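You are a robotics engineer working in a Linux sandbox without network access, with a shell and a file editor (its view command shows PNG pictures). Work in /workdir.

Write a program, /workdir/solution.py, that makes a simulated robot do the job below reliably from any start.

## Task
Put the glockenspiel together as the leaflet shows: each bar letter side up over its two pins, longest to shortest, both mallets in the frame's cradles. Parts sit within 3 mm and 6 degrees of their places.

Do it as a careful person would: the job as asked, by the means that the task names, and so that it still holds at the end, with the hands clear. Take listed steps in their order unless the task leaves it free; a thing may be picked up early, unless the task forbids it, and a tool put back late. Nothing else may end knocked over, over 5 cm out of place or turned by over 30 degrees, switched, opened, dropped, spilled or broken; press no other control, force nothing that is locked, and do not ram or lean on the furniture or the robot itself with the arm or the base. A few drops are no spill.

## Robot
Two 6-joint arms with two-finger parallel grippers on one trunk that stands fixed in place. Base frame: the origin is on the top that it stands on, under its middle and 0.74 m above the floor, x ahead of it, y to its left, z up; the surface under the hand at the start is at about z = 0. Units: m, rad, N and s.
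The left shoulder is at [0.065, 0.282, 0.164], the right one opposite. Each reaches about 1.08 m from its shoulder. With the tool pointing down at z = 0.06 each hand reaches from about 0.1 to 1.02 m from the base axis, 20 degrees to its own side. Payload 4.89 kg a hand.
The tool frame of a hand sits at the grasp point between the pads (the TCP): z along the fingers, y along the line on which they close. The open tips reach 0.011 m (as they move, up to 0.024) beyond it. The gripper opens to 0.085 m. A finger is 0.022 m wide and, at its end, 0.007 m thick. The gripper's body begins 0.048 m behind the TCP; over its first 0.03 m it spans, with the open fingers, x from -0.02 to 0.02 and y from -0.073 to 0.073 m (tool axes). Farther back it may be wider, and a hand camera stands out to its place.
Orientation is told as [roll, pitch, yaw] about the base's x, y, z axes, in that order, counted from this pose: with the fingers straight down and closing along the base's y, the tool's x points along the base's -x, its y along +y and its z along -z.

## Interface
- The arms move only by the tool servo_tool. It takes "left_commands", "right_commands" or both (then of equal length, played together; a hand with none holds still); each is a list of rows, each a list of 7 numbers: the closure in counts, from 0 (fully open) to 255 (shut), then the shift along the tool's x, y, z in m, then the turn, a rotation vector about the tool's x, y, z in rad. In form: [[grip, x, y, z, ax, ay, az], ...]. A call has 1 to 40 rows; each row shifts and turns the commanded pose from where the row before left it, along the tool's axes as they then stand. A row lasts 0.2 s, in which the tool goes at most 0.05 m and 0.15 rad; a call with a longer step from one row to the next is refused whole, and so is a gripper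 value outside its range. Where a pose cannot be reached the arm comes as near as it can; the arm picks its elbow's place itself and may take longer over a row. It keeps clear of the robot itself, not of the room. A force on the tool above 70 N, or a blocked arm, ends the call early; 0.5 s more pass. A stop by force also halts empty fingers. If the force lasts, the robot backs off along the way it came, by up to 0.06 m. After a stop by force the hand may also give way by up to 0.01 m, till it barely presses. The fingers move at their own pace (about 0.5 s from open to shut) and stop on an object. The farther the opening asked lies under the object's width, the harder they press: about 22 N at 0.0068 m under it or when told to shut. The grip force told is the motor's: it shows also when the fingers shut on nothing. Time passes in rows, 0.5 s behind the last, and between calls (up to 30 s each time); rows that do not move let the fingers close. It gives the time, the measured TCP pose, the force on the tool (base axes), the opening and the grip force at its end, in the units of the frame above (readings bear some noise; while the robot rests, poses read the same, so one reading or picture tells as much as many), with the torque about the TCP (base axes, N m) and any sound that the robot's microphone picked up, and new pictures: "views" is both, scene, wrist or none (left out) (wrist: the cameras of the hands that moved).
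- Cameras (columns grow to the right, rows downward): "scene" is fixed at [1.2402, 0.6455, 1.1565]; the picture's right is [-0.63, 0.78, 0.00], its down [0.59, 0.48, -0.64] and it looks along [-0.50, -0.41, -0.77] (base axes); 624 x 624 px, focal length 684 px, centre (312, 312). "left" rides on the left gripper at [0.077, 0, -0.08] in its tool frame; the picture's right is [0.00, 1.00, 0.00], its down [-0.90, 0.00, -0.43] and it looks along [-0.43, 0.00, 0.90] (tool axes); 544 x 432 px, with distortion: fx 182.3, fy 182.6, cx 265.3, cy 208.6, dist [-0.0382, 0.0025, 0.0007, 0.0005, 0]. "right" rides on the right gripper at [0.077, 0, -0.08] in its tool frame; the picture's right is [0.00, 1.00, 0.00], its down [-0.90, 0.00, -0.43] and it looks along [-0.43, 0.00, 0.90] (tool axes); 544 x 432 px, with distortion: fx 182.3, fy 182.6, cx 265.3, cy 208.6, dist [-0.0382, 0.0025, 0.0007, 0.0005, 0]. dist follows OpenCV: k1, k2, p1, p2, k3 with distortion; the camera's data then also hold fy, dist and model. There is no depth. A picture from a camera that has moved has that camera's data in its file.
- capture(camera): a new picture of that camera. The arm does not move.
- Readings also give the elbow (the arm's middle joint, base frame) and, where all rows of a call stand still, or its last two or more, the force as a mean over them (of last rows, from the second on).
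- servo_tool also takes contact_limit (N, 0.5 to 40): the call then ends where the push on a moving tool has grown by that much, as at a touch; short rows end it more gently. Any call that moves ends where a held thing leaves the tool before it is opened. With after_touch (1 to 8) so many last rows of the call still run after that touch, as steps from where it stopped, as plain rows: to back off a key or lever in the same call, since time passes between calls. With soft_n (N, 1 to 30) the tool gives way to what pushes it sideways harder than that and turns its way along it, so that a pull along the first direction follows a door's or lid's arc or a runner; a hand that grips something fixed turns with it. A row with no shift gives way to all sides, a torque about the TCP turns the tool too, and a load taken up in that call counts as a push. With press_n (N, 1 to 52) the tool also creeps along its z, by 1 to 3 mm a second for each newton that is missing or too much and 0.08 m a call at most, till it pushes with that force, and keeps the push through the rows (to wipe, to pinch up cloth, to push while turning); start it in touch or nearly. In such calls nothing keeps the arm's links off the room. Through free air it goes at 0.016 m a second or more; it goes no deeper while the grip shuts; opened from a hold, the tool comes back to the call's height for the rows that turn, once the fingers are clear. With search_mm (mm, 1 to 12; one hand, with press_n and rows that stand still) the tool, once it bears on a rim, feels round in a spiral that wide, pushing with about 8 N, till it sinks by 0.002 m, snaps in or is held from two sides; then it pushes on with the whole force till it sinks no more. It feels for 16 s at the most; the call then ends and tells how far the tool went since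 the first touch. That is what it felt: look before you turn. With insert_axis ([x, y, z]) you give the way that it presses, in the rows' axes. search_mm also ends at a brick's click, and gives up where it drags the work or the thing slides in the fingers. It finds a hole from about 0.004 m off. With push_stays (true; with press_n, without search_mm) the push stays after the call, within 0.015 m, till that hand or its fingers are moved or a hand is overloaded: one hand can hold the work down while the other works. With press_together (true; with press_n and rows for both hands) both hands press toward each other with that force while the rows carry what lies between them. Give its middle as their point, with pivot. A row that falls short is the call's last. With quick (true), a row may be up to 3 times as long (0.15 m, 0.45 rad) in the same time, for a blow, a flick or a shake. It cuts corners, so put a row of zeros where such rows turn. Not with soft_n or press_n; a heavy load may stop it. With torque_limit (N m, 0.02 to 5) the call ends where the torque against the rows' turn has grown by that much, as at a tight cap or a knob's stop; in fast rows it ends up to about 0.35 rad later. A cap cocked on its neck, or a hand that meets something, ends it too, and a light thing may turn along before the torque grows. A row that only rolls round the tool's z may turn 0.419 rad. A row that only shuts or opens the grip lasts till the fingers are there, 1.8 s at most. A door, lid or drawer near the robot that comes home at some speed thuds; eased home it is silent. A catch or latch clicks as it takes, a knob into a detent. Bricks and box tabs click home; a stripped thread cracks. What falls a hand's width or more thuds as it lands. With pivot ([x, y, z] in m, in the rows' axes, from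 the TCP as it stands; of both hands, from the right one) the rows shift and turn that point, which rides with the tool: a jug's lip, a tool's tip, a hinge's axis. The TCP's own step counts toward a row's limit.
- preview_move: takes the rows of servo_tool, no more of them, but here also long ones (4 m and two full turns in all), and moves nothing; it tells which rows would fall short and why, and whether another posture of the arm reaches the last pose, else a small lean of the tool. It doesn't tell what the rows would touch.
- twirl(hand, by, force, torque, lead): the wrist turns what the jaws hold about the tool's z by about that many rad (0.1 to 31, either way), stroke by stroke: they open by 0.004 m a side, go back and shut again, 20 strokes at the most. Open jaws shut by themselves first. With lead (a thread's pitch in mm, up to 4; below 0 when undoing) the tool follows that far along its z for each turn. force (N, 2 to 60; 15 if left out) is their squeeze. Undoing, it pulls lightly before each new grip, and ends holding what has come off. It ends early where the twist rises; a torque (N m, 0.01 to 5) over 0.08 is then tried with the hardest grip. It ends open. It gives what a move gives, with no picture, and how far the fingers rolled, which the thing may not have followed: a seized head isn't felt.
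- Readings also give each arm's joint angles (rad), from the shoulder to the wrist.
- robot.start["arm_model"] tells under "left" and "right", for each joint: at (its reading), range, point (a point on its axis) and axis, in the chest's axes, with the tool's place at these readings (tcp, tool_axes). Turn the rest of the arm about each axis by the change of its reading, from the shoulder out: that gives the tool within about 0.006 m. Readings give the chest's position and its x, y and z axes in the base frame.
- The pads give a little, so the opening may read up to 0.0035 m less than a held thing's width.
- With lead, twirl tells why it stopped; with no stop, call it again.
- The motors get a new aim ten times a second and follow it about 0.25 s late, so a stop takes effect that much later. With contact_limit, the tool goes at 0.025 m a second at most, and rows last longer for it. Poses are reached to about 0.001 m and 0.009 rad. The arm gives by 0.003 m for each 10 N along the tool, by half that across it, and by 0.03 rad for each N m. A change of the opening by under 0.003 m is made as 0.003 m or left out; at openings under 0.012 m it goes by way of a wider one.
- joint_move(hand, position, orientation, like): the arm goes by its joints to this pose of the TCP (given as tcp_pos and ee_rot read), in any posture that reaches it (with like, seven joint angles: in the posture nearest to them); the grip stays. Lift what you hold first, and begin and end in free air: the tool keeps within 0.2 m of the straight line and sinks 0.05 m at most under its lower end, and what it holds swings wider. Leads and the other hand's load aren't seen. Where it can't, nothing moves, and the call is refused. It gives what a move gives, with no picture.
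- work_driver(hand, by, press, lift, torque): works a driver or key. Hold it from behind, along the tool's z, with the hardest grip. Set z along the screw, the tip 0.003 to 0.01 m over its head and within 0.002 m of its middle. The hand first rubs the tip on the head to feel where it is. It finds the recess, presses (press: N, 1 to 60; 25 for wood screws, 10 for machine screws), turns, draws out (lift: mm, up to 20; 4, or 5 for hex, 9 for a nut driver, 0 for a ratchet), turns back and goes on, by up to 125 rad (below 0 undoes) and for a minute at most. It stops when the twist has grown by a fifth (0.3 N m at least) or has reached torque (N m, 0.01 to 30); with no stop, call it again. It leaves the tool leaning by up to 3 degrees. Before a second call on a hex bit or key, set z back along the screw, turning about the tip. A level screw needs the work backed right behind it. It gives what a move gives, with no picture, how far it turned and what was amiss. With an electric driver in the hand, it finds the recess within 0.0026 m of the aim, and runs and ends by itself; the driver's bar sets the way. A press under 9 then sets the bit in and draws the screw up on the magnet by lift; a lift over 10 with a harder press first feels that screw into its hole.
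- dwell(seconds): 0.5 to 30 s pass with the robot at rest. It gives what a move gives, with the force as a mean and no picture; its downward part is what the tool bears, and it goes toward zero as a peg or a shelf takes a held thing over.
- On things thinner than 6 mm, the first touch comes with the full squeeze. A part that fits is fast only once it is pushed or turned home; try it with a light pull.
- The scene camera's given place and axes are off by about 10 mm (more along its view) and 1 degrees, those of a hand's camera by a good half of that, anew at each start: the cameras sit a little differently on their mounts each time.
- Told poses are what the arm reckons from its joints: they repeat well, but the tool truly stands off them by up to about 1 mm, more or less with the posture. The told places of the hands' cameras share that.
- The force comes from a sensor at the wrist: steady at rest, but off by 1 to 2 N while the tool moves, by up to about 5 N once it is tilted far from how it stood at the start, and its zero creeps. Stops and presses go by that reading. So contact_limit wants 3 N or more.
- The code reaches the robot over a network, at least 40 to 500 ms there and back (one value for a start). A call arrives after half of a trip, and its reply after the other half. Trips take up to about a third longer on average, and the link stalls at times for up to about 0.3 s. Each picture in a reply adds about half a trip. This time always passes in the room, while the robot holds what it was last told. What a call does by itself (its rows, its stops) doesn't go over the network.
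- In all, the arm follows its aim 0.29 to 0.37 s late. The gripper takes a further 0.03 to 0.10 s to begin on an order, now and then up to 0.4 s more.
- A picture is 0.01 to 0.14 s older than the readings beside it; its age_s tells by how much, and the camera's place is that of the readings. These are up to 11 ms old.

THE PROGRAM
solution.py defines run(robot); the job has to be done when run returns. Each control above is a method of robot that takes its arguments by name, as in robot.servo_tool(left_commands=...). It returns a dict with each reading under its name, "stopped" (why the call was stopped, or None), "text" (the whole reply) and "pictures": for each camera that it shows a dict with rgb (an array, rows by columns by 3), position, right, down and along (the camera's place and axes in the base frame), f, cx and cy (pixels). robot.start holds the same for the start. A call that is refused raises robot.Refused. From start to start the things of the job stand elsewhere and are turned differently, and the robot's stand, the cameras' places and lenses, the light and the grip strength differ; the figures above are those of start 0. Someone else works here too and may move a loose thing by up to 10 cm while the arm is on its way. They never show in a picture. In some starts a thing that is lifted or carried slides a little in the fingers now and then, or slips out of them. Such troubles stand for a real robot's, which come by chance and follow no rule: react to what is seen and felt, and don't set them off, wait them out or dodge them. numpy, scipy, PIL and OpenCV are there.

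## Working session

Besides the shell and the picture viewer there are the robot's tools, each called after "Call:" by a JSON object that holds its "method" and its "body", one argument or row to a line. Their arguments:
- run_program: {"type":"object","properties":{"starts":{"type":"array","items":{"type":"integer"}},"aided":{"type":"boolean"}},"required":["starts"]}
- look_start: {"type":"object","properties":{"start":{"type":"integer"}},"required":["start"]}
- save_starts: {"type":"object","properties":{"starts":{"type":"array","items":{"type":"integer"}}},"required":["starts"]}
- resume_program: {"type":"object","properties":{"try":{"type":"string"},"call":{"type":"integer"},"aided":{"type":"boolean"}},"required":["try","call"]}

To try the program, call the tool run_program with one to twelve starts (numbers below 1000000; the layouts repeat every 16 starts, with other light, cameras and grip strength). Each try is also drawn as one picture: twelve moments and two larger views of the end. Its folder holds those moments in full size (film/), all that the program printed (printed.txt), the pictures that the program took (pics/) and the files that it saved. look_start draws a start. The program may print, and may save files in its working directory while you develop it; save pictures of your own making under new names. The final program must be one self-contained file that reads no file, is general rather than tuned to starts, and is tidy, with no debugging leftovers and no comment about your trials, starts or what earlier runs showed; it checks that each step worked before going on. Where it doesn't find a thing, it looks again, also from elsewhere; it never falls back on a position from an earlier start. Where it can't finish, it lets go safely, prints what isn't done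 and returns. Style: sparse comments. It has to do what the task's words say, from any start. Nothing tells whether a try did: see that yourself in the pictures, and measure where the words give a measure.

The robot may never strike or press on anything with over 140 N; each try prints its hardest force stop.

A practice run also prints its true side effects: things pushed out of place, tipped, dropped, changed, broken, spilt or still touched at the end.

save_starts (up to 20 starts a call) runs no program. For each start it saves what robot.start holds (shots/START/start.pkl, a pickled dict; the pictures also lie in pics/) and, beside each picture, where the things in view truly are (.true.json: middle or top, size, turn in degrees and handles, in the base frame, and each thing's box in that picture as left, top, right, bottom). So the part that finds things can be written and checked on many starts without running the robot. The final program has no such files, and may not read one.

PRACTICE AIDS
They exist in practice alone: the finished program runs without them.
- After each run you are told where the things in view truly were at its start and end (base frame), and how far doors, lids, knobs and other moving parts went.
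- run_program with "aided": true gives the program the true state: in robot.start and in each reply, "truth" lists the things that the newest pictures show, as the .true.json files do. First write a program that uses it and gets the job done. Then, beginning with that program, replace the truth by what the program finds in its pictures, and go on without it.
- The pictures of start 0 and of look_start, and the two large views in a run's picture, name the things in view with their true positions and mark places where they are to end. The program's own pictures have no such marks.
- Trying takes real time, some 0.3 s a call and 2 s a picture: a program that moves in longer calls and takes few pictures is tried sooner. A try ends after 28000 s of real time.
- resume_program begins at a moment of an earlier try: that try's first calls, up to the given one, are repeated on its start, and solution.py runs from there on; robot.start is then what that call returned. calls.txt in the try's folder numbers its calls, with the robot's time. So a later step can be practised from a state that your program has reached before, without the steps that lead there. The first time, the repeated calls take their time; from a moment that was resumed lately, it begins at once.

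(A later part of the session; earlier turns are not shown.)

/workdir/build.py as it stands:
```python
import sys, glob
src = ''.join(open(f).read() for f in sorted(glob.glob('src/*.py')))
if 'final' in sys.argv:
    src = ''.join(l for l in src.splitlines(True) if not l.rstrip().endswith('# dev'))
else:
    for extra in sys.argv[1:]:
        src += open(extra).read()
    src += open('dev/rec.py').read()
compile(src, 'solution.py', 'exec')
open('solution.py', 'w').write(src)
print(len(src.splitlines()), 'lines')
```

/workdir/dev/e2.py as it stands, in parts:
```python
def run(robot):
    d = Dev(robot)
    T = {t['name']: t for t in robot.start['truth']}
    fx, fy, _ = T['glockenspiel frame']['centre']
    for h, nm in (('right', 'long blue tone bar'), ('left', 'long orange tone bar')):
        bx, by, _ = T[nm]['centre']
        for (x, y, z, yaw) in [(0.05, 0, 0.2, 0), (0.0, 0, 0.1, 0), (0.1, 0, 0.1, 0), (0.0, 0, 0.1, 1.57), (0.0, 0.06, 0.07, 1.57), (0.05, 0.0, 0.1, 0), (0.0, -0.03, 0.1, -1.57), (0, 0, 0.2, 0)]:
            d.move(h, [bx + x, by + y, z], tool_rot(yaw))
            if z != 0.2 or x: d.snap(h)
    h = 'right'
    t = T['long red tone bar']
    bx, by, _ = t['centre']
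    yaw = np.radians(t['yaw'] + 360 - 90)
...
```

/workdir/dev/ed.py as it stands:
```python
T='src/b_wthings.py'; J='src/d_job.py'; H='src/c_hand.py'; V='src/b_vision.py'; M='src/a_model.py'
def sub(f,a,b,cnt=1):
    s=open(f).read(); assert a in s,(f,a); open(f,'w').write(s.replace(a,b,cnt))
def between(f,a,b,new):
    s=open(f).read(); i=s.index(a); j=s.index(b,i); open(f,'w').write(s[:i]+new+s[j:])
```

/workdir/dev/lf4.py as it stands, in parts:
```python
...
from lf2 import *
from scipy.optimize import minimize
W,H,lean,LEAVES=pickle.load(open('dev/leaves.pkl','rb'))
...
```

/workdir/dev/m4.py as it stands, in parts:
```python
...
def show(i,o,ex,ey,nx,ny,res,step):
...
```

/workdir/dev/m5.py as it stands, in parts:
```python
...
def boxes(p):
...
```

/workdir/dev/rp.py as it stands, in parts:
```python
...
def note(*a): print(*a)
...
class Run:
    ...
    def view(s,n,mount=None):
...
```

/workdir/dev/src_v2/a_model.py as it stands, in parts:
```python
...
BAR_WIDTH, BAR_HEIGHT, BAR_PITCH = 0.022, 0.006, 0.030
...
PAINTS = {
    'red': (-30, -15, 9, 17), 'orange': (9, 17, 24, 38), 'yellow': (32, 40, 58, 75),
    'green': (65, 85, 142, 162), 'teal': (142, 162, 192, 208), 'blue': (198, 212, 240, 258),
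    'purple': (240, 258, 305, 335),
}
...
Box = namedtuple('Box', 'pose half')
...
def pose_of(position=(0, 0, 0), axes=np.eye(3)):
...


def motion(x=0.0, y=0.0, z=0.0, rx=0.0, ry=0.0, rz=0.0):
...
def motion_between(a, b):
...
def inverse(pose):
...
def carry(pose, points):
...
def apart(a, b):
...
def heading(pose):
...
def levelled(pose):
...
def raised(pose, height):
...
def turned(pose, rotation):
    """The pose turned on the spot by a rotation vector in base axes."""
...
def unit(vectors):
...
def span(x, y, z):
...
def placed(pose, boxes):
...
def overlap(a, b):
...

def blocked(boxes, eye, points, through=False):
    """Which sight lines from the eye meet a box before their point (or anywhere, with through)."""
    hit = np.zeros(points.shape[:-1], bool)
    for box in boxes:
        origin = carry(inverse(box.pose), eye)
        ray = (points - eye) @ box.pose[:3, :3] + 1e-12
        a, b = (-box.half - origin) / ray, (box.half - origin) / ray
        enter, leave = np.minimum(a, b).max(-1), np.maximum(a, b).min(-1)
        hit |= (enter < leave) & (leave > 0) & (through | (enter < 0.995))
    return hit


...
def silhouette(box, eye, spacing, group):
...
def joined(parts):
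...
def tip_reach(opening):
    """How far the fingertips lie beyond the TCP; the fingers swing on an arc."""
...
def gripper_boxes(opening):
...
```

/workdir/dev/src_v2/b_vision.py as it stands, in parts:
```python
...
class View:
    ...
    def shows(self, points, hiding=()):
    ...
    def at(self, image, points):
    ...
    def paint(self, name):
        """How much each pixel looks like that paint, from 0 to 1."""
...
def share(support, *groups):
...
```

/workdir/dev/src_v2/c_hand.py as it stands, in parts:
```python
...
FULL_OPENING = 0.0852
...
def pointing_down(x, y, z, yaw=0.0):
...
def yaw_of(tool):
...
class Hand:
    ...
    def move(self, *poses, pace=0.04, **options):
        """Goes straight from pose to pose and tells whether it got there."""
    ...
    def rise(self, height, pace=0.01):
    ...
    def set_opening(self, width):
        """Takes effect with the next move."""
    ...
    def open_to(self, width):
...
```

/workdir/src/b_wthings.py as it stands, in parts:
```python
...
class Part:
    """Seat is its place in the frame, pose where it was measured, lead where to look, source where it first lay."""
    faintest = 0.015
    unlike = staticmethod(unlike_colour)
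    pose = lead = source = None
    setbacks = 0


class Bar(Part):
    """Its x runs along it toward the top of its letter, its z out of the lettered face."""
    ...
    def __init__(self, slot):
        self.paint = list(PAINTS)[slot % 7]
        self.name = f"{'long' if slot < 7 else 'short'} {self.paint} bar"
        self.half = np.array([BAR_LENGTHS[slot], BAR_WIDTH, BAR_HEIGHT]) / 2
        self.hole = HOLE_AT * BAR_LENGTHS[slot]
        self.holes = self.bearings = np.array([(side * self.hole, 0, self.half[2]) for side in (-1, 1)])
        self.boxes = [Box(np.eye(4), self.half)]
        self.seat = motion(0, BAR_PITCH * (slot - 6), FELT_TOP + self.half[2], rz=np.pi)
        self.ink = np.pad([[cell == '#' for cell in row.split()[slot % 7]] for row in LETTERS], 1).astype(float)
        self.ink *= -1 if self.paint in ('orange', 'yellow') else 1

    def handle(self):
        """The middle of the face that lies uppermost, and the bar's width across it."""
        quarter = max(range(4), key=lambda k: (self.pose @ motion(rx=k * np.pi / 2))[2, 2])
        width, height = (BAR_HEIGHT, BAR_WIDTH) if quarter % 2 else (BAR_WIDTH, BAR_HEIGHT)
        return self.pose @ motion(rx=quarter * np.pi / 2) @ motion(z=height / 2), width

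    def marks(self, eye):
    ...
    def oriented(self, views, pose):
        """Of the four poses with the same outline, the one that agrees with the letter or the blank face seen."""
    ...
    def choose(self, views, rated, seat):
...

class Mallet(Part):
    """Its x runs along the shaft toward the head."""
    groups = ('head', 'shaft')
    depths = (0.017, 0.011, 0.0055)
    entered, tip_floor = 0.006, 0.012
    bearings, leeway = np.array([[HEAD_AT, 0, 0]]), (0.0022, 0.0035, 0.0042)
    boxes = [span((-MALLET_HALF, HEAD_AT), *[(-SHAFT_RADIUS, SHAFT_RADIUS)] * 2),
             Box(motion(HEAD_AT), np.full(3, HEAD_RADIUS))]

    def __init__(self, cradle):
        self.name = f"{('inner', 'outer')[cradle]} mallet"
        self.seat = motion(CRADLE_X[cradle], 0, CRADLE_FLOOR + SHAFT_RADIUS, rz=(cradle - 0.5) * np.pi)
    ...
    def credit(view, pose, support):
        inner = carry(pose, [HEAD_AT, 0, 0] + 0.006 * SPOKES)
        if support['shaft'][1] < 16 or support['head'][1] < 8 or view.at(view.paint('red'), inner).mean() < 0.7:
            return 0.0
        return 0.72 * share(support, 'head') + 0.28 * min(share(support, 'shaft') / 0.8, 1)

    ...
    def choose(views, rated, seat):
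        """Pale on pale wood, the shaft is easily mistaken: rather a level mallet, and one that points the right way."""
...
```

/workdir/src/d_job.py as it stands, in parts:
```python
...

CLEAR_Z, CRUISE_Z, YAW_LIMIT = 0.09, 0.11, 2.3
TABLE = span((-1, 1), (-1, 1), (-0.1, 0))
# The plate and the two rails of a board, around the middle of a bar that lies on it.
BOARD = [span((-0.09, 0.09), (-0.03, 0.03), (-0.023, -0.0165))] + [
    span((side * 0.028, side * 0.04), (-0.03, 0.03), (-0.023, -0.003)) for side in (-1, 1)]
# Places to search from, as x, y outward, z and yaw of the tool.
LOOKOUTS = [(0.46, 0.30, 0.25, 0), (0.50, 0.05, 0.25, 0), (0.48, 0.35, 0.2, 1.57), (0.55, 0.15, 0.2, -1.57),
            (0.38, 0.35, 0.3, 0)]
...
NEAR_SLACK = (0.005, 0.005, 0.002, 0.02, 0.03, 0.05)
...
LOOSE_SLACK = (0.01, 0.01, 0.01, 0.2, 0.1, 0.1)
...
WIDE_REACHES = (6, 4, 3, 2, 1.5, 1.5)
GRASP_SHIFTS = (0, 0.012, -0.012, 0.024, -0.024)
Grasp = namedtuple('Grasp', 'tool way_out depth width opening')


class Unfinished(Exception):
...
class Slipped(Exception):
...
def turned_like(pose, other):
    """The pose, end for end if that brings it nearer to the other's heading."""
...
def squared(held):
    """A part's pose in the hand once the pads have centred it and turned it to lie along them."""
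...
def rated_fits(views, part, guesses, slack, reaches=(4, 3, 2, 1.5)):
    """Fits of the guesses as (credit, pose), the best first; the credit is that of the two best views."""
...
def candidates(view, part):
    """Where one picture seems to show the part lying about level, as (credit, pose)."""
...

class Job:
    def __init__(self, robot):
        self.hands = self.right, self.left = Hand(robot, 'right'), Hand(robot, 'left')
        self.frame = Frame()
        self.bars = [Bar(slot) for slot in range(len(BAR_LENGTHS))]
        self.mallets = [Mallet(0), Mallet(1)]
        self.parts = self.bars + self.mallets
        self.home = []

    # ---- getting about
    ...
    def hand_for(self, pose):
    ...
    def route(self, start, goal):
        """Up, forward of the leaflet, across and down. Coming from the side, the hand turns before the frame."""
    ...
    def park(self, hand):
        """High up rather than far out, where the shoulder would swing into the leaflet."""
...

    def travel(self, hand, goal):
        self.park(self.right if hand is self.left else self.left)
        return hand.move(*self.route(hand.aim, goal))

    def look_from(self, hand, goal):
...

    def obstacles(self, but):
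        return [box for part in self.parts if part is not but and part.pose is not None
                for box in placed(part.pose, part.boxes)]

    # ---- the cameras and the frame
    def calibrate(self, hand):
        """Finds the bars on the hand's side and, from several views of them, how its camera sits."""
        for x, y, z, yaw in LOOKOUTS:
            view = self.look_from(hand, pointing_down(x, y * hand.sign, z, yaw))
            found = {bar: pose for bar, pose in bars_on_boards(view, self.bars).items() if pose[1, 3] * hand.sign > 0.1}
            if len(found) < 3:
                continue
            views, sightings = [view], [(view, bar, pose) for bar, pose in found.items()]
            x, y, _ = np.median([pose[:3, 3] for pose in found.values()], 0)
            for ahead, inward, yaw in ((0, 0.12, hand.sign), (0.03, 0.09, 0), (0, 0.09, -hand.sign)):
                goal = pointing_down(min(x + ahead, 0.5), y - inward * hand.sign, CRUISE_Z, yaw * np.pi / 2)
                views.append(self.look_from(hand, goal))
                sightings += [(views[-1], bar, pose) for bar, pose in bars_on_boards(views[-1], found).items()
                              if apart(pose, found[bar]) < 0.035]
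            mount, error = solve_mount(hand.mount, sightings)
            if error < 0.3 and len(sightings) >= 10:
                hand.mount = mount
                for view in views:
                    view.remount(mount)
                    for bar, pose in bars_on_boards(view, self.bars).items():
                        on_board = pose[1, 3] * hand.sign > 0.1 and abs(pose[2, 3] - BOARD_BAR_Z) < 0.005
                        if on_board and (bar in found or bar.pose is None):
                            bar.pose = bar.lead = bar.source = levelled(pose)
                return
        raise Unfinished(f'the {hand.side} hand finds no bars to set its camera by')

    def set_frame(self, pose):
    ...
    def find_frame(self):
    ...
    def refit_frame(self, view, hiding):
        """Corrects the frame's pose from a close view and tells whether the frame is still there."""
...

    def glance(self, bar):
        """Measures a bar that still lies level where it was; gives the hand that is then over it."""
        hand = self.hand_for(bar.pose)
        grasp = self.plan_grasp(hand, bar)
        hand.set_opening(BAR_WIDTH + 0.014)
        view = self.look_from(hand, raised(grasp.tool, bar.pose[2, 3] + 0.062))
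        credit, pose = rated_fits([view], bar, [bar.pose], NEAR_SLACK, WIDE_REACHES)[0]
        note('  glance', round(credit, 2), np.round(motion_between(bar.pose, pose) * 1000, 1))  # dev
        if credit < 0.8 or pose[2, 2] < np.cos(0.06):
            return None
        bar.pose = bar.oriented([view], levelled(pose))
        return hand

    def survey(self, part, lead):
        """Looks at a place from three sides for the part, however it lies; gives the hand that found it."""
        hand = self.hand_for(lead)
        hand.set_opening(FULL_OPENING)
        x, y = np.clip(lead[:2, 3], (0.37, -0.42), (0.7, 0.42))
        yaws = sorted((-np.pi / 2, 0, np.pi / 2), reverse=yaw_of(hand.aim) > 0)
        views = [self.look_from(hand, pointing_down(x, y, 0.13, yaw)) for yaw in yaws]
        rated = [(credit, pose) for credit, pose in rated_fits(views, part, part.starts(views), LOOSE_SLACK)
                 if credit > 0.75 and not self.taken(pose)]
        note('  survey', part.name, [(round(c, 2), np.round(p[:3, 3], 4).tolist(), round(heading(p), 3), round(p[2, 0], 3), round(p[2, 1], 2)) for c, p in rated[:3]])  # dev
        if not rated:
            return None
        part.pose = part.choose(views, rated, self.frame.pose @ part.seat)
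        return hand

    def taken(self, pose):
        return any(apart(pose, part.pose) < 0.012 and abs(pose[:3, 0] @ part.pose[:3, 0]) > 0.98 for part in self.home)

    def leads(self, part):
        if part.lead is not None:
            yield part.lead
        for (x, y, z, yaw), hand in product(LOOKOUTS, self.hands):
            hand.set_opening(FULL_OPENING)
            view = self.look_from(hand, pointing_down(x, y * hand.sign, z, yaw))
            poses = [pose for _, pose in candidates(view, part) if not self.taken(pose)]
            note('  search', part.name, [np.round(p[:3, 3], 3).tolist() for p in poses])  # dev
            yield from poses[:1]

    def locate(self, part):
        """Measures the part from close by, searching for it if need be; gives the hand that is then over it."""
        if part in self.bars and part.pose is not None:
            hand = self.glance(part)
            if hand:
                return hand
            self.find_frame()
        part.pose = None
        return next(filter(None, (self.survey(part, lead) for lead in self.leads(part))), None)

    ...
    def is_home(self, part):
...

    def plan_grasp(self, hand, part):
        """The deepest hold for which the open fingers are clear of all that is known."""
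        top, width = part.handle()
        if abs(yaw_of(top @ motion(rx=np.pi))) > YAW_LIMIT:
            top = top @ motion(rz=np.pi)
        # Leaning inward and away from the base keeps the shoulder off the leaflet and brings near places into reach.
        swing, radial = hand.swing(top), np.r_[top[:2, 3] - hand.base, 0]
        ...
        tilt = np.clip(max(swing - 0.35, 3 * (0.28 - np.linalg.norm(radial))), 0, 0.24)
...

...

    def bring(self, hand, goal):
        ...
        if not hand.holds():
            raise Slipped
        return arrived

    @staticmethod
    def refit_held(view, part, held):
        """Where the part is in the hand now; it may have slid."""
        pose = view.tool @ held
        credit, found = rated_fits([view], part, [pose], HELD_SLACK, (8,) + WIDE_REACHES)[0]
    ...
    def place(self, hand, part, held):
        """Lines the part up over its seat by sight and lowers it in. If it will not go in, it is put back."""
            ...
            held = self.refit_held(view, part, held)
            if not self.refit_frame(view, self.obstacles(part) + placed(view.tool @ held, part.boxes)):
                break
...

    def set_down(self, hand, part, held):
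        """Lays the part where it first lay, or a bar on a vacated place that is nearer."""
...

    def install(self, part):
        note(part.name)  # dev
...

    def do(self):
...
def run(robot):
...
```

```bash
cd /workdir && cat > /tmp/e3.py <<'EOF'
import sys; sys.path.insert(0,'dev')
from ed import *
sub(M,"from scipy.optimize","from scipy.ndimage import label\nfrom scipy.optimize")
sub(T,"""        self.paint = list(PAINTS)[slot % 7]
""","""        self.slot, self.paint = slot, list(PAINTS)[slot % 7]
""")
sub(T,"""    setbacks = 0
""","""    tries = setbacks = 0

    def guises(self):
        return [self]
""")
sub(T,'''    def handle(self):
        """The middle of the face that lies uppermost, and the bar's width across it."""
        quarter = max(range(4), key=lambda k: (self.pose @ motion(rx=k * np.pi / 2))[2, 2])
        width, height = (BAR_HEIGHT, BAR_WIDTH) if quarter % 2 else (BAR_WIDTH, BAR_HEIGHT)
        return self.pose @ motion(rx=quarter * np.pi / 2) @ motion(z=height / 2), width
''','''    def guises(self):
        return [self, TumbledBar(self.slot)]

    @staticmethod
    def handle(pose):
        """The middle of the face that lies uppermost, and the bar's width across it."""
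        quarter = max(range(4), key=lambda k: (pose @ motion(rx=k * np.pi / 2))[2, 2])
        width, height = (BAR_HEIGHT, BAR_WIDTH) if quarter % 2 else (BAR_WIDTH, BAR_HEIGHT)
        return pose @ motion(rx=quarter * np.pi / 2) @ motion(z=height / 2), width
''')
sub(T,'''    def handle(self):
        """The top of the shaft where the mallet balances, and its width."""
        return self.pose @ motion''','''    @staticmethod
    def handle(pose):
        """The top of the shaft where the mallet balances, and its width."""
        return pose @ motion''')
sub(T,'''class Mallet(Part):''','''class TumbledBar(Bar):
    """A bar told by its silhouette, for when it stands on edge and its holes hardly show."""

    def marks(self, eye):
        return joined(silhouette(self.boxes[0], eye, 0.004, 'side'))

    def credit(self, view, pose, support):
        return share(support, 'side') * (support['side'][1] >= 24 and abs(pose[2, 2]) < 0.9)

    def starts(self, views):
        """Guesses from the lumps of space that have the bar's paint in all views."""
        steps = np.arange(-0.21, 0.21, 0.003)
        grid = np.stack(np.meshgrid(steps, steps, np.arange(0, 0.08, 0.003)), -1) + np.r_[views[0].tool[:2, 3], 0]
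        vivid = np.array([view.at(view.paint(self.paint) * view.hsv[..., 1] * view.hsv[..., 2], grid) for view in views])
        likely = np.median(vivid, 0) > 0.05
        shown = np.array([view.shows(grid[likely]) for view in views])
        hull = np.zeros(likely.shape)
        hull[likely] = np.where(shown, vivid[:, likely], 1).min(0) * (shown.sum(0) > 1)
        found = []
        for level in (0.3, 0.45, 0.6, 0.75):
            lumps = label(hull > level * hull.max(), np.ones((3, 3, 3)))[0]
            for lump in np.flatnonzero(np.bincount(lumps.ravel()) > 30)[1:]:
                points = grid[lumps == lump]
                centre = points.mean(0)
                axis = np.linalg.eigh(np.cov(points.T))[1][:, -1]
                along = (points - centre) @ axis
                if 1.2 < np.ptp(along) / self.half[0] < 2.5:
                    pose = motion(*centre, rz=np.arctan2(axis[1], axis[0])) @ motion(ry=-np.arcsin(axis[2]))
                    found += [pose @ motion((along.min() + along.max()) / 2, rx=roll) for roll in (-1, 1, np.pi / 2)]
        return found


class Mallet(Part):''')
between(J,"        rated = [(credit, pose) for credit, pose in rated_fits(views, part, part.starts","    def taken(",'''        for guise in part.guises():
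            rated = [(credit, pose) for credit, pose in rated_fits(views, guise, guise.starts(views), LOOSE_SLACK)
                     if credit > 0.75 and not self.taken(pose)]
            note('  survey', part.name, [(round(c, 2), np.round(p[:3, 3], 4).tolist(), round(heading(p), 3), round(p[2, 0], 3), round(p[2, 1], 2)) for c, p in rated[:3]])  # dev
            if rated:
                part.pose = part.choose(views, rated, self.frame.pose @ part.seat)
                return hand
        return None

''')
EOF
python /tmp/e3.py
cat > dev/tb.py <<'EOF'
import sys; sys.path.insert(0,'dev')
from rp import *
names=[Bar(k).name for k in range(13)]
cases=[('17:48',94,'long orange'),('17:48',167,'long yellow'),('17:49',171,'long green'),('17:49',790,'long purple'),('17:49',1057,'short orange'),('17:49',2595,'short red'),('17:50',72,'long green'),('17:50',146,'long teal')]
ims=[]
for k,n,name in cases:
    R=Run(k); ns=[m for m in R.looks if m>n][:3]; views=[R.view(m) for m in ns]
    bar=TumbledBar(names.index(name+' bar')); t=time.time(); st=bar.starts(views); t1=time.time()-t
    rated=rated_fits(views,bar,st,LOOSE_SLACK)
    tr=[(t['centre'],t['yaw'],t['tilt']) for m in ns[:1] for t in R.calls[m]['r']['truth'] if name in t['name']]
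    print(k,n,name,tr,len(st),round(t1,1),round(time.time()-t,1))
    for c,p in rated[:2]: print('    ',round(c,2),np.round(p[:3,3],4),round(np.degrees(heading(p))),'pitch',round(p[2,0],2),'tilt',round(np.degrees(np.arccos(p[2,2]))))
    if rated: p=bar.oriented(views,rated[0][1]); print('     normal',np.round(p[:3,2],2))
EOF
python dev/tb.py
```

```text
17:48 94 long orange [([0.446, 0.134, 0.055], -97.0, 129)] 27 0.9 1.9
     0.9 [ 0.3851 -0.0059 -0.0044] 87 pitch -0.0 tilt 90
     0.85 [0.4462 0.1327 0.0579] 173 pitch 0.03 tilt 50
    letter [0. 0. 0. 0.]
     normal [ 1.   -0.06 -0.01]
17:48 167 long yellow [([0.452, -0.067, 0.056], 3.0, 90)] 9 0.3 0.6
     0.93 [ 0.4521 -0.0665  0.0568] -176 pitch 0.0 tilt 89
     0.92 [ 0.4521 -0.0666  0.0568] -176 pitch 0.0 tilt 89
    letter [0. 0. 0. 0.]
     normal [ 0.07 -1.   -0.02]
17:49 171 long green [([0.446, -0.009, 0.056], -171.0, 90)] 9 0.2 0.6
     0.82 [ 0.4453 -0.0071  0.0601] 179 pitch 0.0 tilt 80
     0.78 [ 0.4442 -0.0077  0.0581] 179 pitch -0.01 tilt 94
    letter [0.   0.06 0.   0.  ]
     normal [ 0.01  0.98 -0.17]
17:49 790 long purple [([0.432, 0.062, 0.055], 90.0, 43)] 12 0.2 0.7
     1.0 [0.4342 0.0617 0.0552] -179 pitch -0.0 tilt 44
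     1.0 [0.4342 0.0617 0.0552] -179 pitch -0.0 tilt 44
    letter [0.85 0.73 0.   0.  ]
     normal [ 0.01 -0.7   0.71]
17:49 1057 short orange [([0.411, 0.071, 0.061], 89.0, 44)] 24 0.9 1.6
     0.97 [0.4123 0.0709 0.0608] -180 pitch 0.02 tilt 42
     0.96 [0.4122 0.0709 0.0608] -180 pitch 0.02 tilt 42
    letter [0.84 0.78 0.   0.  ]
     normal [ 0.01 -0.67  0.74]
17:49 2595 short red [([0.412, 0.06, 0.06], 90.0, 33)] 12 0.3 0.7
     0.91 [0.4124 0.0623 0.0622] 180 pitch 0.0 tilt 50
     0.91 [0.4124 0.0623 0.0622] 180 pitch 0.0 tilt 49
    letter [0.62 0.57 0.   0.  ]
     normal [0.   0.76 0.65]
17:50 72 long green [([0.481, 0.096, 0.045], -177.0, 83)] 12 0.3 0.7
     0.54 [0.4733 0.1098 0.0383] -149 pitch 0.37 tilt 56
     0.53 [0.4725 0.106  0.0402] -149 pitch 0.38 tilt 57
    letter [0.   0.07 0.   0.  ]
     normal [-0.61  0.56 -0.56]
17:50 146 long teal [([0.411, -0.088, 0.052], -91.0, 155)] 6 0.3 0.5
     0.98 [ 0.412  -0.0865  0.0551] 180 pitch 0.0 tilt 41
     0.97 [ 0.412  -0.0865  0.055 ] 180 pitch 0.0 tilt 41
    letter [0.05 0.1  0.   0.  ]
     normal [-0.   -0.66 -0.75]
```

```bash
cd /workdir && cat > /tmp/e4.py <<'EOF'
import sys; sys.path.insert(0,'dev')
from ed import *
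sub(M,'''def blocked(boxes''','''def collide(boxes, others):
    return any(overlap(a, b) for a, b in product(boxes, others))


def blocked(boxes''')
sub(T,'''    def guises(self):
        return [self]
''','''    def guises(self):
        return [self]

    def core(self, pose):
        """Its boxes at that pose, less a margin for what it only touches."""
        return [Box(pose @ box.pose, box.half - 0.0025) for box in self.boxes]
''')
between(J,"# The plate and the two rails of a board","# Places to search","")
sub(J,'''Grasp = namedtuple('Grasp', 'tool way_out depth width opening')
''','''DRAGS = list(product((0, 0.05, -0.05, 0.09, -0.09), (0.018, -0.018, 0.009, -0.009, 0)))
Grasp = namedtuple('Grasp', 'tool way_out depth width opening clear')
''')
sub(J,'''class Job:
''','''def board_under(poses):
    """The plate and the two rails that carry a row of bars."""
    middle = motion(*np.mean([pose[:2, 3] for pose in poses], 0), rz=np.median([heading(pose) for pose in poses]))
    row = [motion_between(middle, pose)[1] for pose in poses]
    length = min(row) - 0.025, max(row) + 0.025
    rails = [span((side * 0.029, side * 0.039), length, (0, 0.02)) for side in (-1, 1)]
    return placed(middle, rails + [span((-0.092, 0.092), length, (0, 0.008))])


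def tool_at(top, width, along, depth, lean, tilt=(0, 0, 0)):
    """The tool's pose with the fingertips depth under a part's top; it leans along the part and tilts in base axes."""
    tips = top @ motion(along, 0, 0.011 * abs(np.sin(lean)) - depth, ry=lean)
    return turned(tips, tilt) @ motion(z=tip_reach(width), rx=np.pi)


class Job:
''')
sub(J,"        self.home = []\n","        self.home, self.boards = [], []\n")
sub(J,'''    def travel(self, hand, goal):
        self.park(self.right if hand is self.left else self.left)
''','''    def other(self, hand):
        return self.right if hand is self.left else self.left

    def travel(self, hand, goal):
        self.park(self.other(hand))
''')
sub(J,'''    def obstacles(self, but):
        return [box for part in self.parts if part is not but and part.pose is not None
                for box in placed(part.pose, part.boxes)]
''','''    def other_parts(self, but):
        return [box for part in self.parts if part is not but and part.pose is not None
                for box in placed(part.pose, part.boxes)]

    def obstacles(self, but):
        return [TABLE] + self.boards + placed(self.frame.pose, self.frame.boxes) + self.other_parts(but)
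''')
sub(J,"self.refit_frame(view, self.obstacles(part) +","self.refit_frame(view, self.other_parts(part) +")
sub(J,'''levelled(pose)
                return
''','''levelled(pose)
                self.boards += board_under([found[bar] if bar.source is None else bar.source for bar in found])
                return
''')
between(J,"    def glance(self","    def survey(",'''    def glance(self, bar):
        """Measures a bar that still lies level and letter up where it was; gives the hand that is then over it."""
        hand = self.hand_for(bar.pose)
        grasp = self.plan_grasp(hand, bar, bar.pose)
        hand.set_opening(BAR_WIDTH + 0.014)
        view = self.look_from(hand, raised(grasp.tool, max(bar.pose[2, 3] + 0.062, CLEAR_Z)))
        credit, pose = rated_fits([view], bar, [bar.pose], NEAR_SLACK, WIDE_REACHES)[0]
        note('  glance', round(credit, 2), np.round(motion_between(bar.pose, pose) * 1000, 1))  # dev
        if credit < 0.8 or pose[2, 2] < np.cos(0.06):
            return None
        bar.pose = bar.oriented([view], levelled(pose))
        return hand if bar.pose[2, 2] > 0 else None

''')
sub(J,"if credit > 0.75 and not self.taken(pose)]","if credit > 0.75 and self.possible(part, pose)]")
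between(J,"    def taken(","    def locate(",'''    def possible(self, part, pose):
        """False where the part would be inside the table, the frame or a part that is home."""
        solid = [TABLE] + placed(self.frame.pose, self.frame.wood)
        return not collide(part.core(pose), solid + [box for other in self.home for box in other.core(other.pose)])

    def leads(self, part):
        if part.lead is not None:
            yield part.lead
        for (x, y, z, yaw), hand in product(LOOKOUTS, self.hands):
            hand.set_opening(FULL_OPENING)
            view = self.look_from(hand, pointing_down(x, y * hand.sign, z, yaw))
            poses = [pose for _, pose in candidates(view, part) if not self.mistaken(pose)]
            note('  search', part.name, [np.round(p[:3, 3], 3).tolist() for p in poses])  # dev
            yield from poses[:1]
        yield from (self.frame.pose @ motion(0, y) for y in (-0.14, 0, 0.14))

''')
between(J,"    def plan_grasp(","    @staticmethod\n    def refit_held",'''    def plan_grasp(self, hand, part, pose):
        """The deepest hold for which the open fingers are clear of all that is known, else one that is not clear."""
        top, width = part.handle(pose)
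        if abs(yaw_of(top @ motion(rx=np.pi))) > YAW_LIMIT:
            top = top @ motion(rz=np.pi)
        roll = np.arctan2(top[2, 1], top[2, 2])
        top = top @ motion(rx=np.clip(roll, -0.35, 0.35) - roll)
        # Leaning inward and away from the base keeps the shoulder off the leaflet and brings near places into reach.
        swing, radial = hand.swing(top), np.r_[top[:2, 3] - hand.base, 0]
        lean = np.clip(swing - 0.2, 0, 0.18) * -hand.sign * top[1, 0] * (part.setbacks % 2 == 0)
        tilt = np.cross((0, 0, np.clip(max(swing - 0.35, 3 * (0.28 - np.linalg.norm(radial))), 0, 0.24)), unit(radial))
        obstacles, shifts = self.obstacles(part), np.roll(GRASP_SHIFTS, -part.setbacks)
        holds = [Grasp(tool_at(top, width, along, depth, lean, tilt), top[:3, 2], depth, width, width + room, True)
                 for depth, along, room in product(part.depths, shifts, (0.008,) if part.setbacks else (0.014, 0.008))]
        return next((hold for hold in holds if not collide(placed(hold.tool, gripper_boxes(hold.opening)), obstacles)),
                    holds[0]._replace(clear=False))

    def drag_clear(self, hand, bar):
        """Slides a bar that lies too close to something into the open, under the shut fingertips."""
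        obstacles = self.obstacles(bar)
        for x, y in DRAGS:
            goal = bar.pose @ motion(x, y)
            if collide(bar.core(goal), obstacles) or not self.plan_grasp(hand, bar, goal).clear:
                continue
            for turn, aside in product((0, np.pi / 2), (0, 0.005, -0.005)):
                yaw = (heading(goal) + turn + np.pi / 2) % np.pi - np.pi / 2
                start, end = (pointing_down(*carry(pose, (0, aside, 0)) + (0, 0, bar.half[2] + tip_reach(0)), yaw)
                              for pose in (bar.pose, goal))
                if not collide(placed(start, gripper_boxes(0)) + placed(end, gripper_boxes(0)), obstacles):
                    note('  drag', x, y, turn, aside)  # dev
                    hand.set_opening(0)
                    self.travel(hand, raised(start, CLEAR_Z))
                    hand.move(motion(z=-0.004) @ start, pace=0.004, contact_limit=4)
                    if apart(hand.tool, start) < 0.005:
                        hand.move(motion(*(end - start)[:3, 3]) @ hand.aim, pace=0.004, press_n=7)
                    hand.move(raised(hand.aim, CLEAR_Z), pace=0.01)
                    return True
        return False

    def pick(self, hand, part):
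        """Lifts the part and gives its pose in the hand, or None if the fingers did not get it."""
        grasp = self.plan_grasp(hand, part, part.pose)
        note('  grasp', hand.side, grasp.depth, round(grasp.opening, 3), grasp.clear, np.round(motion_between(part.pose, grasp.tool)[0], 3))  # dev
        if not grasp.clear and part in self.bars and abs(part.pose[2, 2]) > 0.99 and self.drag_clear(hand, part):
            return None
        near = motion(*0.02 * grasp.way_out) @ grasp.tool
        hand.set_opening(grasp.opening)
        if not self.travel(hand, raised(near, CLEAR_Z)):
            return None
        if not hand.move(near, grasp.tool, pace=0.005, contact_limit=5):
            note('  blocked', hand.tool[2, 3] - grasp.tool[2, 3])  # dev
            hand.rise(0.002)
        if apart(hand.aim, grasp.tool) < grasp.depth - 0.002:
            hand.open_to(0)
            if hand.holds() and abs(hand.opening - grasp.width) < 0.0035:
                held = squared(inverse(hand.tool) @ part.pose)
                hand.move(near, pace=0.01)
                return held
            hand.open_to(grasp.opening)
        hand.move(raised(motion(*0.01 * grasp.way_out) @ hand.aim, CLEAR_Z), pace=0.01)
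        return None

    def bring(self, hand, goal):
        arrived = hand.holds() and self.travel(hand, goal)
        if not hand.holds():
            raise Slipped(hand.tool)
        return arrived

    def hand_over(self, giver, bar, held):
        """The other hand takes the bar a quarter turn nearer to its lettered face; gives that hand and its hold."""
        taker = self.other(giver)
        tip = np.pi / 2 * (-np.sign(held[1, 2]) if abs(held[1, 2]) > 0.7 else giver.sign)
        upright = pointing_down(0.6, self.middle()[1], 0.32, tip - giver.sign * np.pi / 4)
        hold = inverse(held @ pose_of(axes=np.round(held[:3, :3].T)))
        offered = upright @ motion(rx=tip) @ hold
        back = motion(*-0.12 * offered[:3, 2])
        if self.bring(giver, back @ upright @ hold) and giver.move(offered) and giver.holds():
            pose = giver.tool @ held
            top, width = bar.handle(pose)
            top = turned_like(top, motion(rz=np.pi))
            taken = carry(inverse(top) @ giver.tool, (0, 0, 0.015))[0]
            away = 1 if taken < 0 else -1
            tool = tool_at(top, width, taken + 0.033 * away, 0.010, 0.4 * away)
            above = tool @ motion(z=-0.06)
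            taker.set_opening(width + 0.016)
            if taker.move(*self.route(taker.aim, above)) and taker.move(tool, pace=0.005, contact_limit=5):
                taker.open_to(0)
            note('  handover', taker.opening, np.round(motion_between(tool, taker.tool) * 1000, 1))  # dev
            if taker.holds():
                giver.open_to(giver.opening + 0.02)
                giver.move(back @ offered, back @ upright @ hold)
                return taker, squared(inverse(taker.tool) @ pose)
            taker.open_to(width + 0.016)
            taker.move(above)
        giver.move(back @ upright @ hold)
        if giver.holds():
            raise Unfinished(f'the {bar.name} could not be turned over')
        raise Slipped(giver.tool)

''')
sub(J,"""                raise Slipped
            seat""","""                raise Slipped(hand.tool)
            seat""")
between(J,"    def install(","    def do(",'''    def transfer(self, hand, part):
        """One try at seating the part. One that lay awkwardly is only laid down the right way."""
        held = self.pick(hand, part)
        if held is None:
            part.setbacks += 1
            return
        while held[2, 2] > -0.6:
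            hand, held = self.hand_over(hand, part, held)
        if part.pose[2, 2] < 0.92 or abs(yaw_of(self.frame.pose @ part.seat @ inverse(held))) > YAW_LIMIT:
            self.set_down(hand, part, held)
        else:
            self.place(hand, part, held)

    def install(self, part):
        note(part.name)  # dev
        while hand := self.locate(part):
            part.lead = part.pose
            if self.is_home(part):
                self.home.append(part)
                return
            if part.source is None:
                part.source = part.pose
            if part.tries == MOST_TRIES:
                return
            part.tries += 1
            try:
                self.transfer(hand, part)
            except Slipped as slip:
                note('  LOST', hand.opening, slip.args[0][:3, 3])  # dev
                part.pose, part.lead = None, slip.args[0]

''')
sub(J,"CLEAR_Z, CRUISE_Z, YAW_LIMIT = 0.09, 0.11, 2.3","CLEAR_Z, CRUISE_Z, YAW_LIMIT, MOST_TRIES = 0.09, 0.11, 2.3, 12")
sub(J,"""    def leads(self""","""    def mistaken(self, part, pose):
        \"\"\"Whether a glimpse of the part is really one of another part whose place is known.\"\"\"
        return any(apart(pose, other.pose) < 0.025 and abs(pose[:3, 0] @ other.pose[:3, 0]) > 0.98
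                   for other in self.parts if other.pose is not None and other.paint == part.paint)

    def leads(self""")
sub(J,"if not self.mistaken(pose)]","if not self.mistaken(part, pose)]")
sub(T,"""    groups = ('head', 'shaft')
""","""    groups, paint = ('head', 'shaft'), 'red'
""")
sub(T,"view.paint('red')","view.paint(self.paint)",2)
sub(T,"""    @staticmethod
    def credit(view, pose, support):
        inner""","""    def credit(self, view, pose, support):
        inner""")
EOF
python /tmp/e4.py && grep -n "'red'" src/*.py; python --version; cat > dev/res.py <<'EOF'
"""python dev/res.py RUN:START CALL PART [PART...] : builds a solution that installs those parts from that moment."""
import sys,subprocess; sys.path.insert(0,'dev')
from rp import *
R=Run(sys.argv[1]); n=int(sys.argv[2]); names=sys.argv[3:]
mounts={l['side']:l['mount'].tolist() for l in R.rec['looks']}
told={}
for l in R.rec['looks']:
    told.setdefault(l['side'],l['mount'].tolist())
first={}; last={}
for c in R.rec['calls']:
    for t in c['r'].get('truth',[]):
        first.setdefault(t['name'],t)
        if c['n']<=n+8: last[t['name']]=t
src={b.name:(first[b.name[:-3]+'tone bar']['centre'],np.radians(first[b.name[:-3]+'tone bar']['yaw']+90)) for b in map(Bar,range(13))}
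f=last['glockenspiel frame']; fp=motion(*f['centre'][:2],rz=np.radians(f['yaw']-90))@motion(-0.037)
state={}
for b in map(Bar,range(13)):
    t=last[b.name[:-3]+'tone bar']; c=np.array(t['centre'])
    state[b.name]='home' if np.linalg.norm(c-(fp@b.seat)[:3,3])<0.004 else 'source' if np.linalg.norm(c-src[b.name][0])<0.003 else 'stray'
r=next(R.calls[m]['r'] for m in range(n,0,-1) if 'left_tcp_pos' in R.calls[m]['r'])
read={k:v for k,v in r.items() if k.endswith(('tcp_pos','ee_rot','gripper_width'))}
open('dev/_res.py','w').write(f'''

_MOUNT={mounts}
_TOLD={told}
_SRC={ {k:(v[0],float(v[1])) for k,v in src.items()} }
_STATE={state}
_READ={read}
def _init(self, robot, side):
    self.robot, self.side, self.sign = robot, side, 1 if side == 'left' else -1
    self.base = np.array([0.065, 0.282 * self.sign])
    self.read(_READ)
    self.aim, self.grip = self.tool, 0
    self.told_mount, self.mount = np.array(_TOLD[side]), np.array(_MOUNT[side])
Hand.__init__ = _init
def _do(self):
    self.frame.pose = np.array({fp.tolist()})
    for bar in self.bars:
        bar.source = motion(*_SRC[bar.name][0], rz=_SRC[bar.name][1])
        if _STATE[bar.name] == 'home':
            self.home.append(bar)
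        if _STATE[bar.name] == 'source':
            bar.pose = bar.lead = bar.source
    for sign in (1, -1):
        self.boards += board_under([turned_like(b.source, motion(rz=-np.pi / 2)) for b in self.bars if b.source[1, 3] * sign > 0])
    lead = min(self.hands, key=lambda h: h.tool[2, 3]).tool
    self.set_frame(self.frame.pose)
    self.find_frame()
    for name in {names}:
        part = next(p for p in self.parts if name in p.name)
        part.pose, part.lead = None, lead
        self.install(part)
Job.do = _do
''')
print(state); print(subprocess.run('python build.py dev/_res.py',shell=True,capture_output=True,text=True).stdout)
EOF
python - <<'EOF'
import pickle
s=pickle.load(open(__import__('glob').glob('/workdir/shots/*/start.pkl')[0],'rb')); print(s['arm_model']['left']['point'][0], s['arm_model']['left']['range'])
EOF
python dev/res.py 17:51 250 "short blue"
```

```text
src/a_model.py:22:    'red': (-30, -15, 9, 17), 'orange': (9, 17, 24, 38), 'yellow': (32, 40, 58, 75),
src/b_wthings.py:212:    groups, paint = ('head', 'shaft'), 'red'
Python 3.13.15
[0.06, 0.42, 0.0] [[-2.96706, 2.96706], [-1.65806, 1.95477], [0.0, 0.0], [0.03491, 2.86234], [-1.15192, 4.76475], [-2.96706, 2.96706], [-3.05433, 3.05433]]
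{'long red bar': 'home', 'long orange bar': 'home', 'long yellow bar': 'home', 'long green bar': 'home', 'long teal bar': 'home', 'long blue bar': 'home', 'long purple bar': 'home', 'short red bar': 'home', 'short orange bar': 'home', 'short yellow bar': 'home', 'short green bar': 'home', 'short teal bar': 'home', 'short blue bar': 'stray'}
1325 lines
```

```bash
cd /workdir && sed -i 's/\[0.065, 0.282 \* self.sign\]/[0.06, 0.42 * self.sign]/' dev/res.py && python dev/res.py 17:51 250 "short blue" | tail -2
```

```text
1325 lines
```

Call:
{"method": "resume_program", "body": {
  "try": "017_start51",
  "call": 250,
  "aided": true
}}

```text
start 51: the program ran to its end; ended at 636 s after 35 calls; force stops 0; side effects: none; picture: runs/018_start51/film.png
truly, at the start (base frame, m): glockenspiel frame middle [0.449, -0.012, 0.031], turned 90.0 degrees; long red tone bar middle [0.457, -0.355, 0.023], turned -174.0 degrees; long orange tone bar middle [0.397, 0.366, 0.023], turned -176.0 degrees; long yellow tone bar middle [0.6, -0.341, 0.023], turned -174.0 degrees; long green tone bar middle [0.541, 0.376, 0.023], turned -176.0 degrees; long teal tone bar middle [0.361, -0.364, 0.023], turned -174.0 degrees; long blue tone bar middle [0.505, -0.35, 0.023], turned -174.0 degrees; long purple tone bar middle [0.445, 0.369, 0.023], turned -176.0 degrees; short red tone bar middle [0.409, -0.359, 0.023], turned -174.0 degrees; short orange tone bar middle [0.301, 0.36, 0.023], turned -176.0 degrees; short yellow tone bar middle [0.648, -0.336, 0.023], turned -174.0 degrees; short green tone bar middle [0.349, 0.363, 0.023], turned -176.0 degrees; short teal tone bar middle [0.493, 0.373, 0.023], turned -176.0 degrees; short blue tone bar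 middle [0.552, -0.345, 0.023], turned -174.0 degrees; red-headed mallet middle [0.636, -0.005, 0.031], turned 84.0 degrees; red-headed mallet middle [0.599, -0.001, 0.031], turned -96.0 degrees
truly, at the end (base frame, m): glockenspiel frame middle [0.449, -0.012, 0.031], turned 90.0 degrees; long red tone bar middle [0.414, -0.191, 0.048], turned 90.0 degrees; long orange tone bar middle [0.413, -0.162, 0.048], turned 92.0 degrees; long yellow tone bar middle [0.413, -0.133, 0.048], turned 90.0 degrees; long green tone bar middle [0.413, -0.102, 0.048], turned 91.0 degrees; long teal tone bar middle [0.412, -0.073, 0.048], turned 91.0 degrees; long blue tone bar middle [0.412, -0.043, 0.048], turned 90.0 degrees; long purple tone bar middle [0.412, -0.013, 0.048], turned 90.0 degrees; short red tone bar middle [0.412, 0.018, 0.048], turned 90.0 degrees; short orange tone bar middle [0.411, 0.047, 0.048], turned 92.0 degrees; short yellow tone bar middle [0.412, 0.078, 0.048], turned 90.0 degrees; short green tone bar middle [0.412, 0.108, 0.048], turned 90.0 degrees; short teal tone bar middle [0.411, 0.138, 0.048], turned 90.0 degrees; short blue tone bar middle [0.41, 0.167, 0.048], turned 89.0 degrees; red-headed mallet middle [0.636, -0.005, 0.031], turned 84.0 degrees; red-headed mallet middle [0.599, -0.001, 0.031], turned -96.0 degrees
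Not in place: inner mallet, outer mallet.
cpu 14.9
```

```bash
cd /workdir; cut -c1-170 runs/018_start51/notes.txt | grep -v astray; python dev/t6.py 18 9 16 | cut -c1-200; python dev/res.py 17:50 43 "long orange" | tail -2
```

```text
[2] frame [([0.4116, -0.0122, -0.0004], (0.005), [{'felt': (64, 120), 'pin': (116, 154), 'cradle': (144, 168)}]), ([0.5147, 0.0509, -0.002], (0.113), [{'felt': (8, 106), 
[2] short blue bar
[8]   survey short blue bar [((1.0), [0.5347, -0.2911, 0.0108], (-2.946), (0.002), (0.01)), ((1.0), [0.5346, -0.291, 0.0109], (-2.946), (0.001), (-0.0)), ((1.0), [0.5347,
[8]     letter [0.85 0.38 0.   0.  ]
[8]   grasp right 0.013 0.036 False -0.0
[8]   drag 0 -0.018 0 0
[10]    STOP stopped in row 15 (right hand): the force on the tool changed by as much as was asked; the commanded pose now lies on the row's line, as far along as the too
[14]   glance 0.0 [ 4.   3.2 -0.7  0.2 -7.6 37.3]
[16] frame [([0.4115, -0.0121, -0.0001], (0.005), [{'felt': (59, 117), 'pin': (113, 154), 'cradle': (143, 168)}]), ([0.5125, 0.048, -0.0014], (0.111), [{'felt': (12, 114)
[22]   survey short blue bar [((1.0), [0.5625, -0.2684, 0.0103], (-2.945), (0.003), (0.04)), ((1.0), [0.5625, -0.2683, 0.0103], (-2.945), (0.001), (0.01)), ((1.0), [0.562
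[22]     letter [0.84 0.37 0.   0.  ]
[22]   grasp right 0.005 0.03 True 0.012
[28]   held 0.9 [ 0.4 -0.   1.2 -0.2  3.7  0.8]
[28]   refit [-0.8 -0.6 -0.  -0.  -0.  -2.6] [{'felt': (11, 17), 'pin': (60, 66), 'cradle': (34, 53)}]
[34]   glance 1.0 [  0.6   0.1   1.6  -0.2  -6.2 -14.9]
[34]     letter [0.9  0.38 0.   0.  ]
9 right 17 t 575.9 [0.534, -0.2913, 0.0901] [0.002, -0.002, 0.194] w 0.0 15.6 F [-0.2, -0.1, -0.2] [0.01, -0.01, 0.02] None []
10 right 15 t 579.7 [0.5347, -0.2912, 0.0377] [0.002, -0.002, 0.194] w 0.0 15.5 F [0.0, 0.2, 0.7] [-0.02, 0.03, 0.03] stopped in row 15 (right hand): the force on the tool changed by as much as was as
11 right 6 t 581.8 [0.5323, -0.2746, 0.0375] [-0.002, -0.002, 0.195] w 0.0 10.9 F [0.4, -3.2, 7.1] [0.0, 0.06, 0.04] None []
12 right 7 t 584.0 [0.5306, -0.2734, 0.0874] [0.002, -0.002, 0.194] w 0.0 15.6 F [-0.1, -0.2, -0.4] [0.03, 0.0, -0.01] None []
13 right 2 t 585.3 [0.5228, -0.293, 0.0882] [-0.011, 0.0, 0.194] w 0.036 0.0 F [0.2, -0.3, 0.0] [0.05, 0.07, 0.01] None []
14 capture []
15 right 11 t 588.8 [0.5, -0.0118, 0.2195] [0.002, 0.0, 0.003] w 0.036 0.0 F [-0.4, -0.1, -0.5] [0.01, -0.05, 0.01] None []
16 capture []
1325 lines
```

Call:
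{"method": "resume_program", "body": {
  "try": "017_start50",
  "call": 43,
  "aided": true
}}

```text
start 50: the program ran to its end; ended at 198 s after 27 calls; force stops 0; side effects: none; picture: runs/019_start50/film.png
truly, at the start (base frame, m): glockenspiel frame middle [0.449, 0.015, 0.031], turned 89.0 degrees; long red tone bar middle [0.456, -0.318, 0.023], turned -179.0 degrees; long orange tone bar middle [0.41, 0.386, 0.023], turned 180.0 degrees; long yellow tone bar middle [0.6, -0.316, 0.023], turned -179.0 degrees; long green tone bar middle [0.554, 0.386, 0.023], turned 180.0 degrees; long teal tone bar middle [0.36, -0.32, 0.023], turned -179.0 degrees; long blue tone bar middle [0.504, -0.318, 0.023], turned -179.0 degrees; long purple tone bar middle [0.458, 0.386, 0.023], turned 180.0 degrees; short red tone bar middle [0.408, -0.319, 0.023], turned -179.0 degrees; short orange tone bar middle [0.314, 0.387, 0.023], turned 180.0 degrees; short yellow tone bar middle [0.648, -0.315, 0.023], turned -179.0 degrees; short green tone bar middle [0.362, 0.387, 0.023], turned 180.0 degrees; short teal tone bar middle [0.506, 0.386, 0.023], turned 180.0 degrees; short blue tone bar middle [0.552, -0.317, 0.023], turned -179.0 degrees; red-headed mallet middle [0.651, 0.045, 0.031], turned 95.0 degrees; red-headed mallet middle [0.614, 0.043, 0.031], turned -85.0 degrees
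truly, at the end (base frame, m): glockenspiel frame middle [0.449, 0.015, 0.031], turned 89.0 degrees; long red tone bar middle [0.41, -0.165, 0.048], turned 89.0 degrees; long orange tone bar middle [0.52, -0.076, 0.03], turned -130.0 degrees; long yellow tone bar middle [0.6, -0.316, 0.023], turned -179.0 degrees; long green tone bar middle [0.554, 0.386, 0.023], turned 180.0 degrees; long teal tone bar middle [0.36, -0.32, 0.023], turned -179.0 degrees; long blue tone bar middle [0.504, -0.318, 0.023], turned -179.0 degrees; long purple tone bar middle [0.458, 0.386, 0.023], turned 180.0 degrees; short red tone bar middle [0.408, -0.319, 0.023], turned -179.0 degrees; short orange tone bar middle [0.314, 0.387, 0.023], turned 180.0 degrees; short yellow tone bar middle [0.648, -0.315, 0.023], turned -179.0 degrees; short green tone bar middle [0.362, 0.387, 0.023], turned 180.0 degrees; short teal tone bar middle [0.506, 0.386, 0.023], turned 180.0 degrees; short blue tone bar middle [0.552, -0.317, 0.023], turned -179.0 degrees; red-headed mallet middle [0.651, 0.045, 0.031], turned 95.0 degrees; red-headed mallet middle [0.614, 0.043, 0.031], turned -85.0 degrees
Stopped: the long orange bar could not be turned over
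Not in place: long orange bar, long yellow bar, long green bar, long teal bar, long blue bar, long purple bar, short red bar, short orange bar, short yellow bar, short green bar, short teal bar, short blue bar, inner mallet, outer mallet.
cpu 6.8
```

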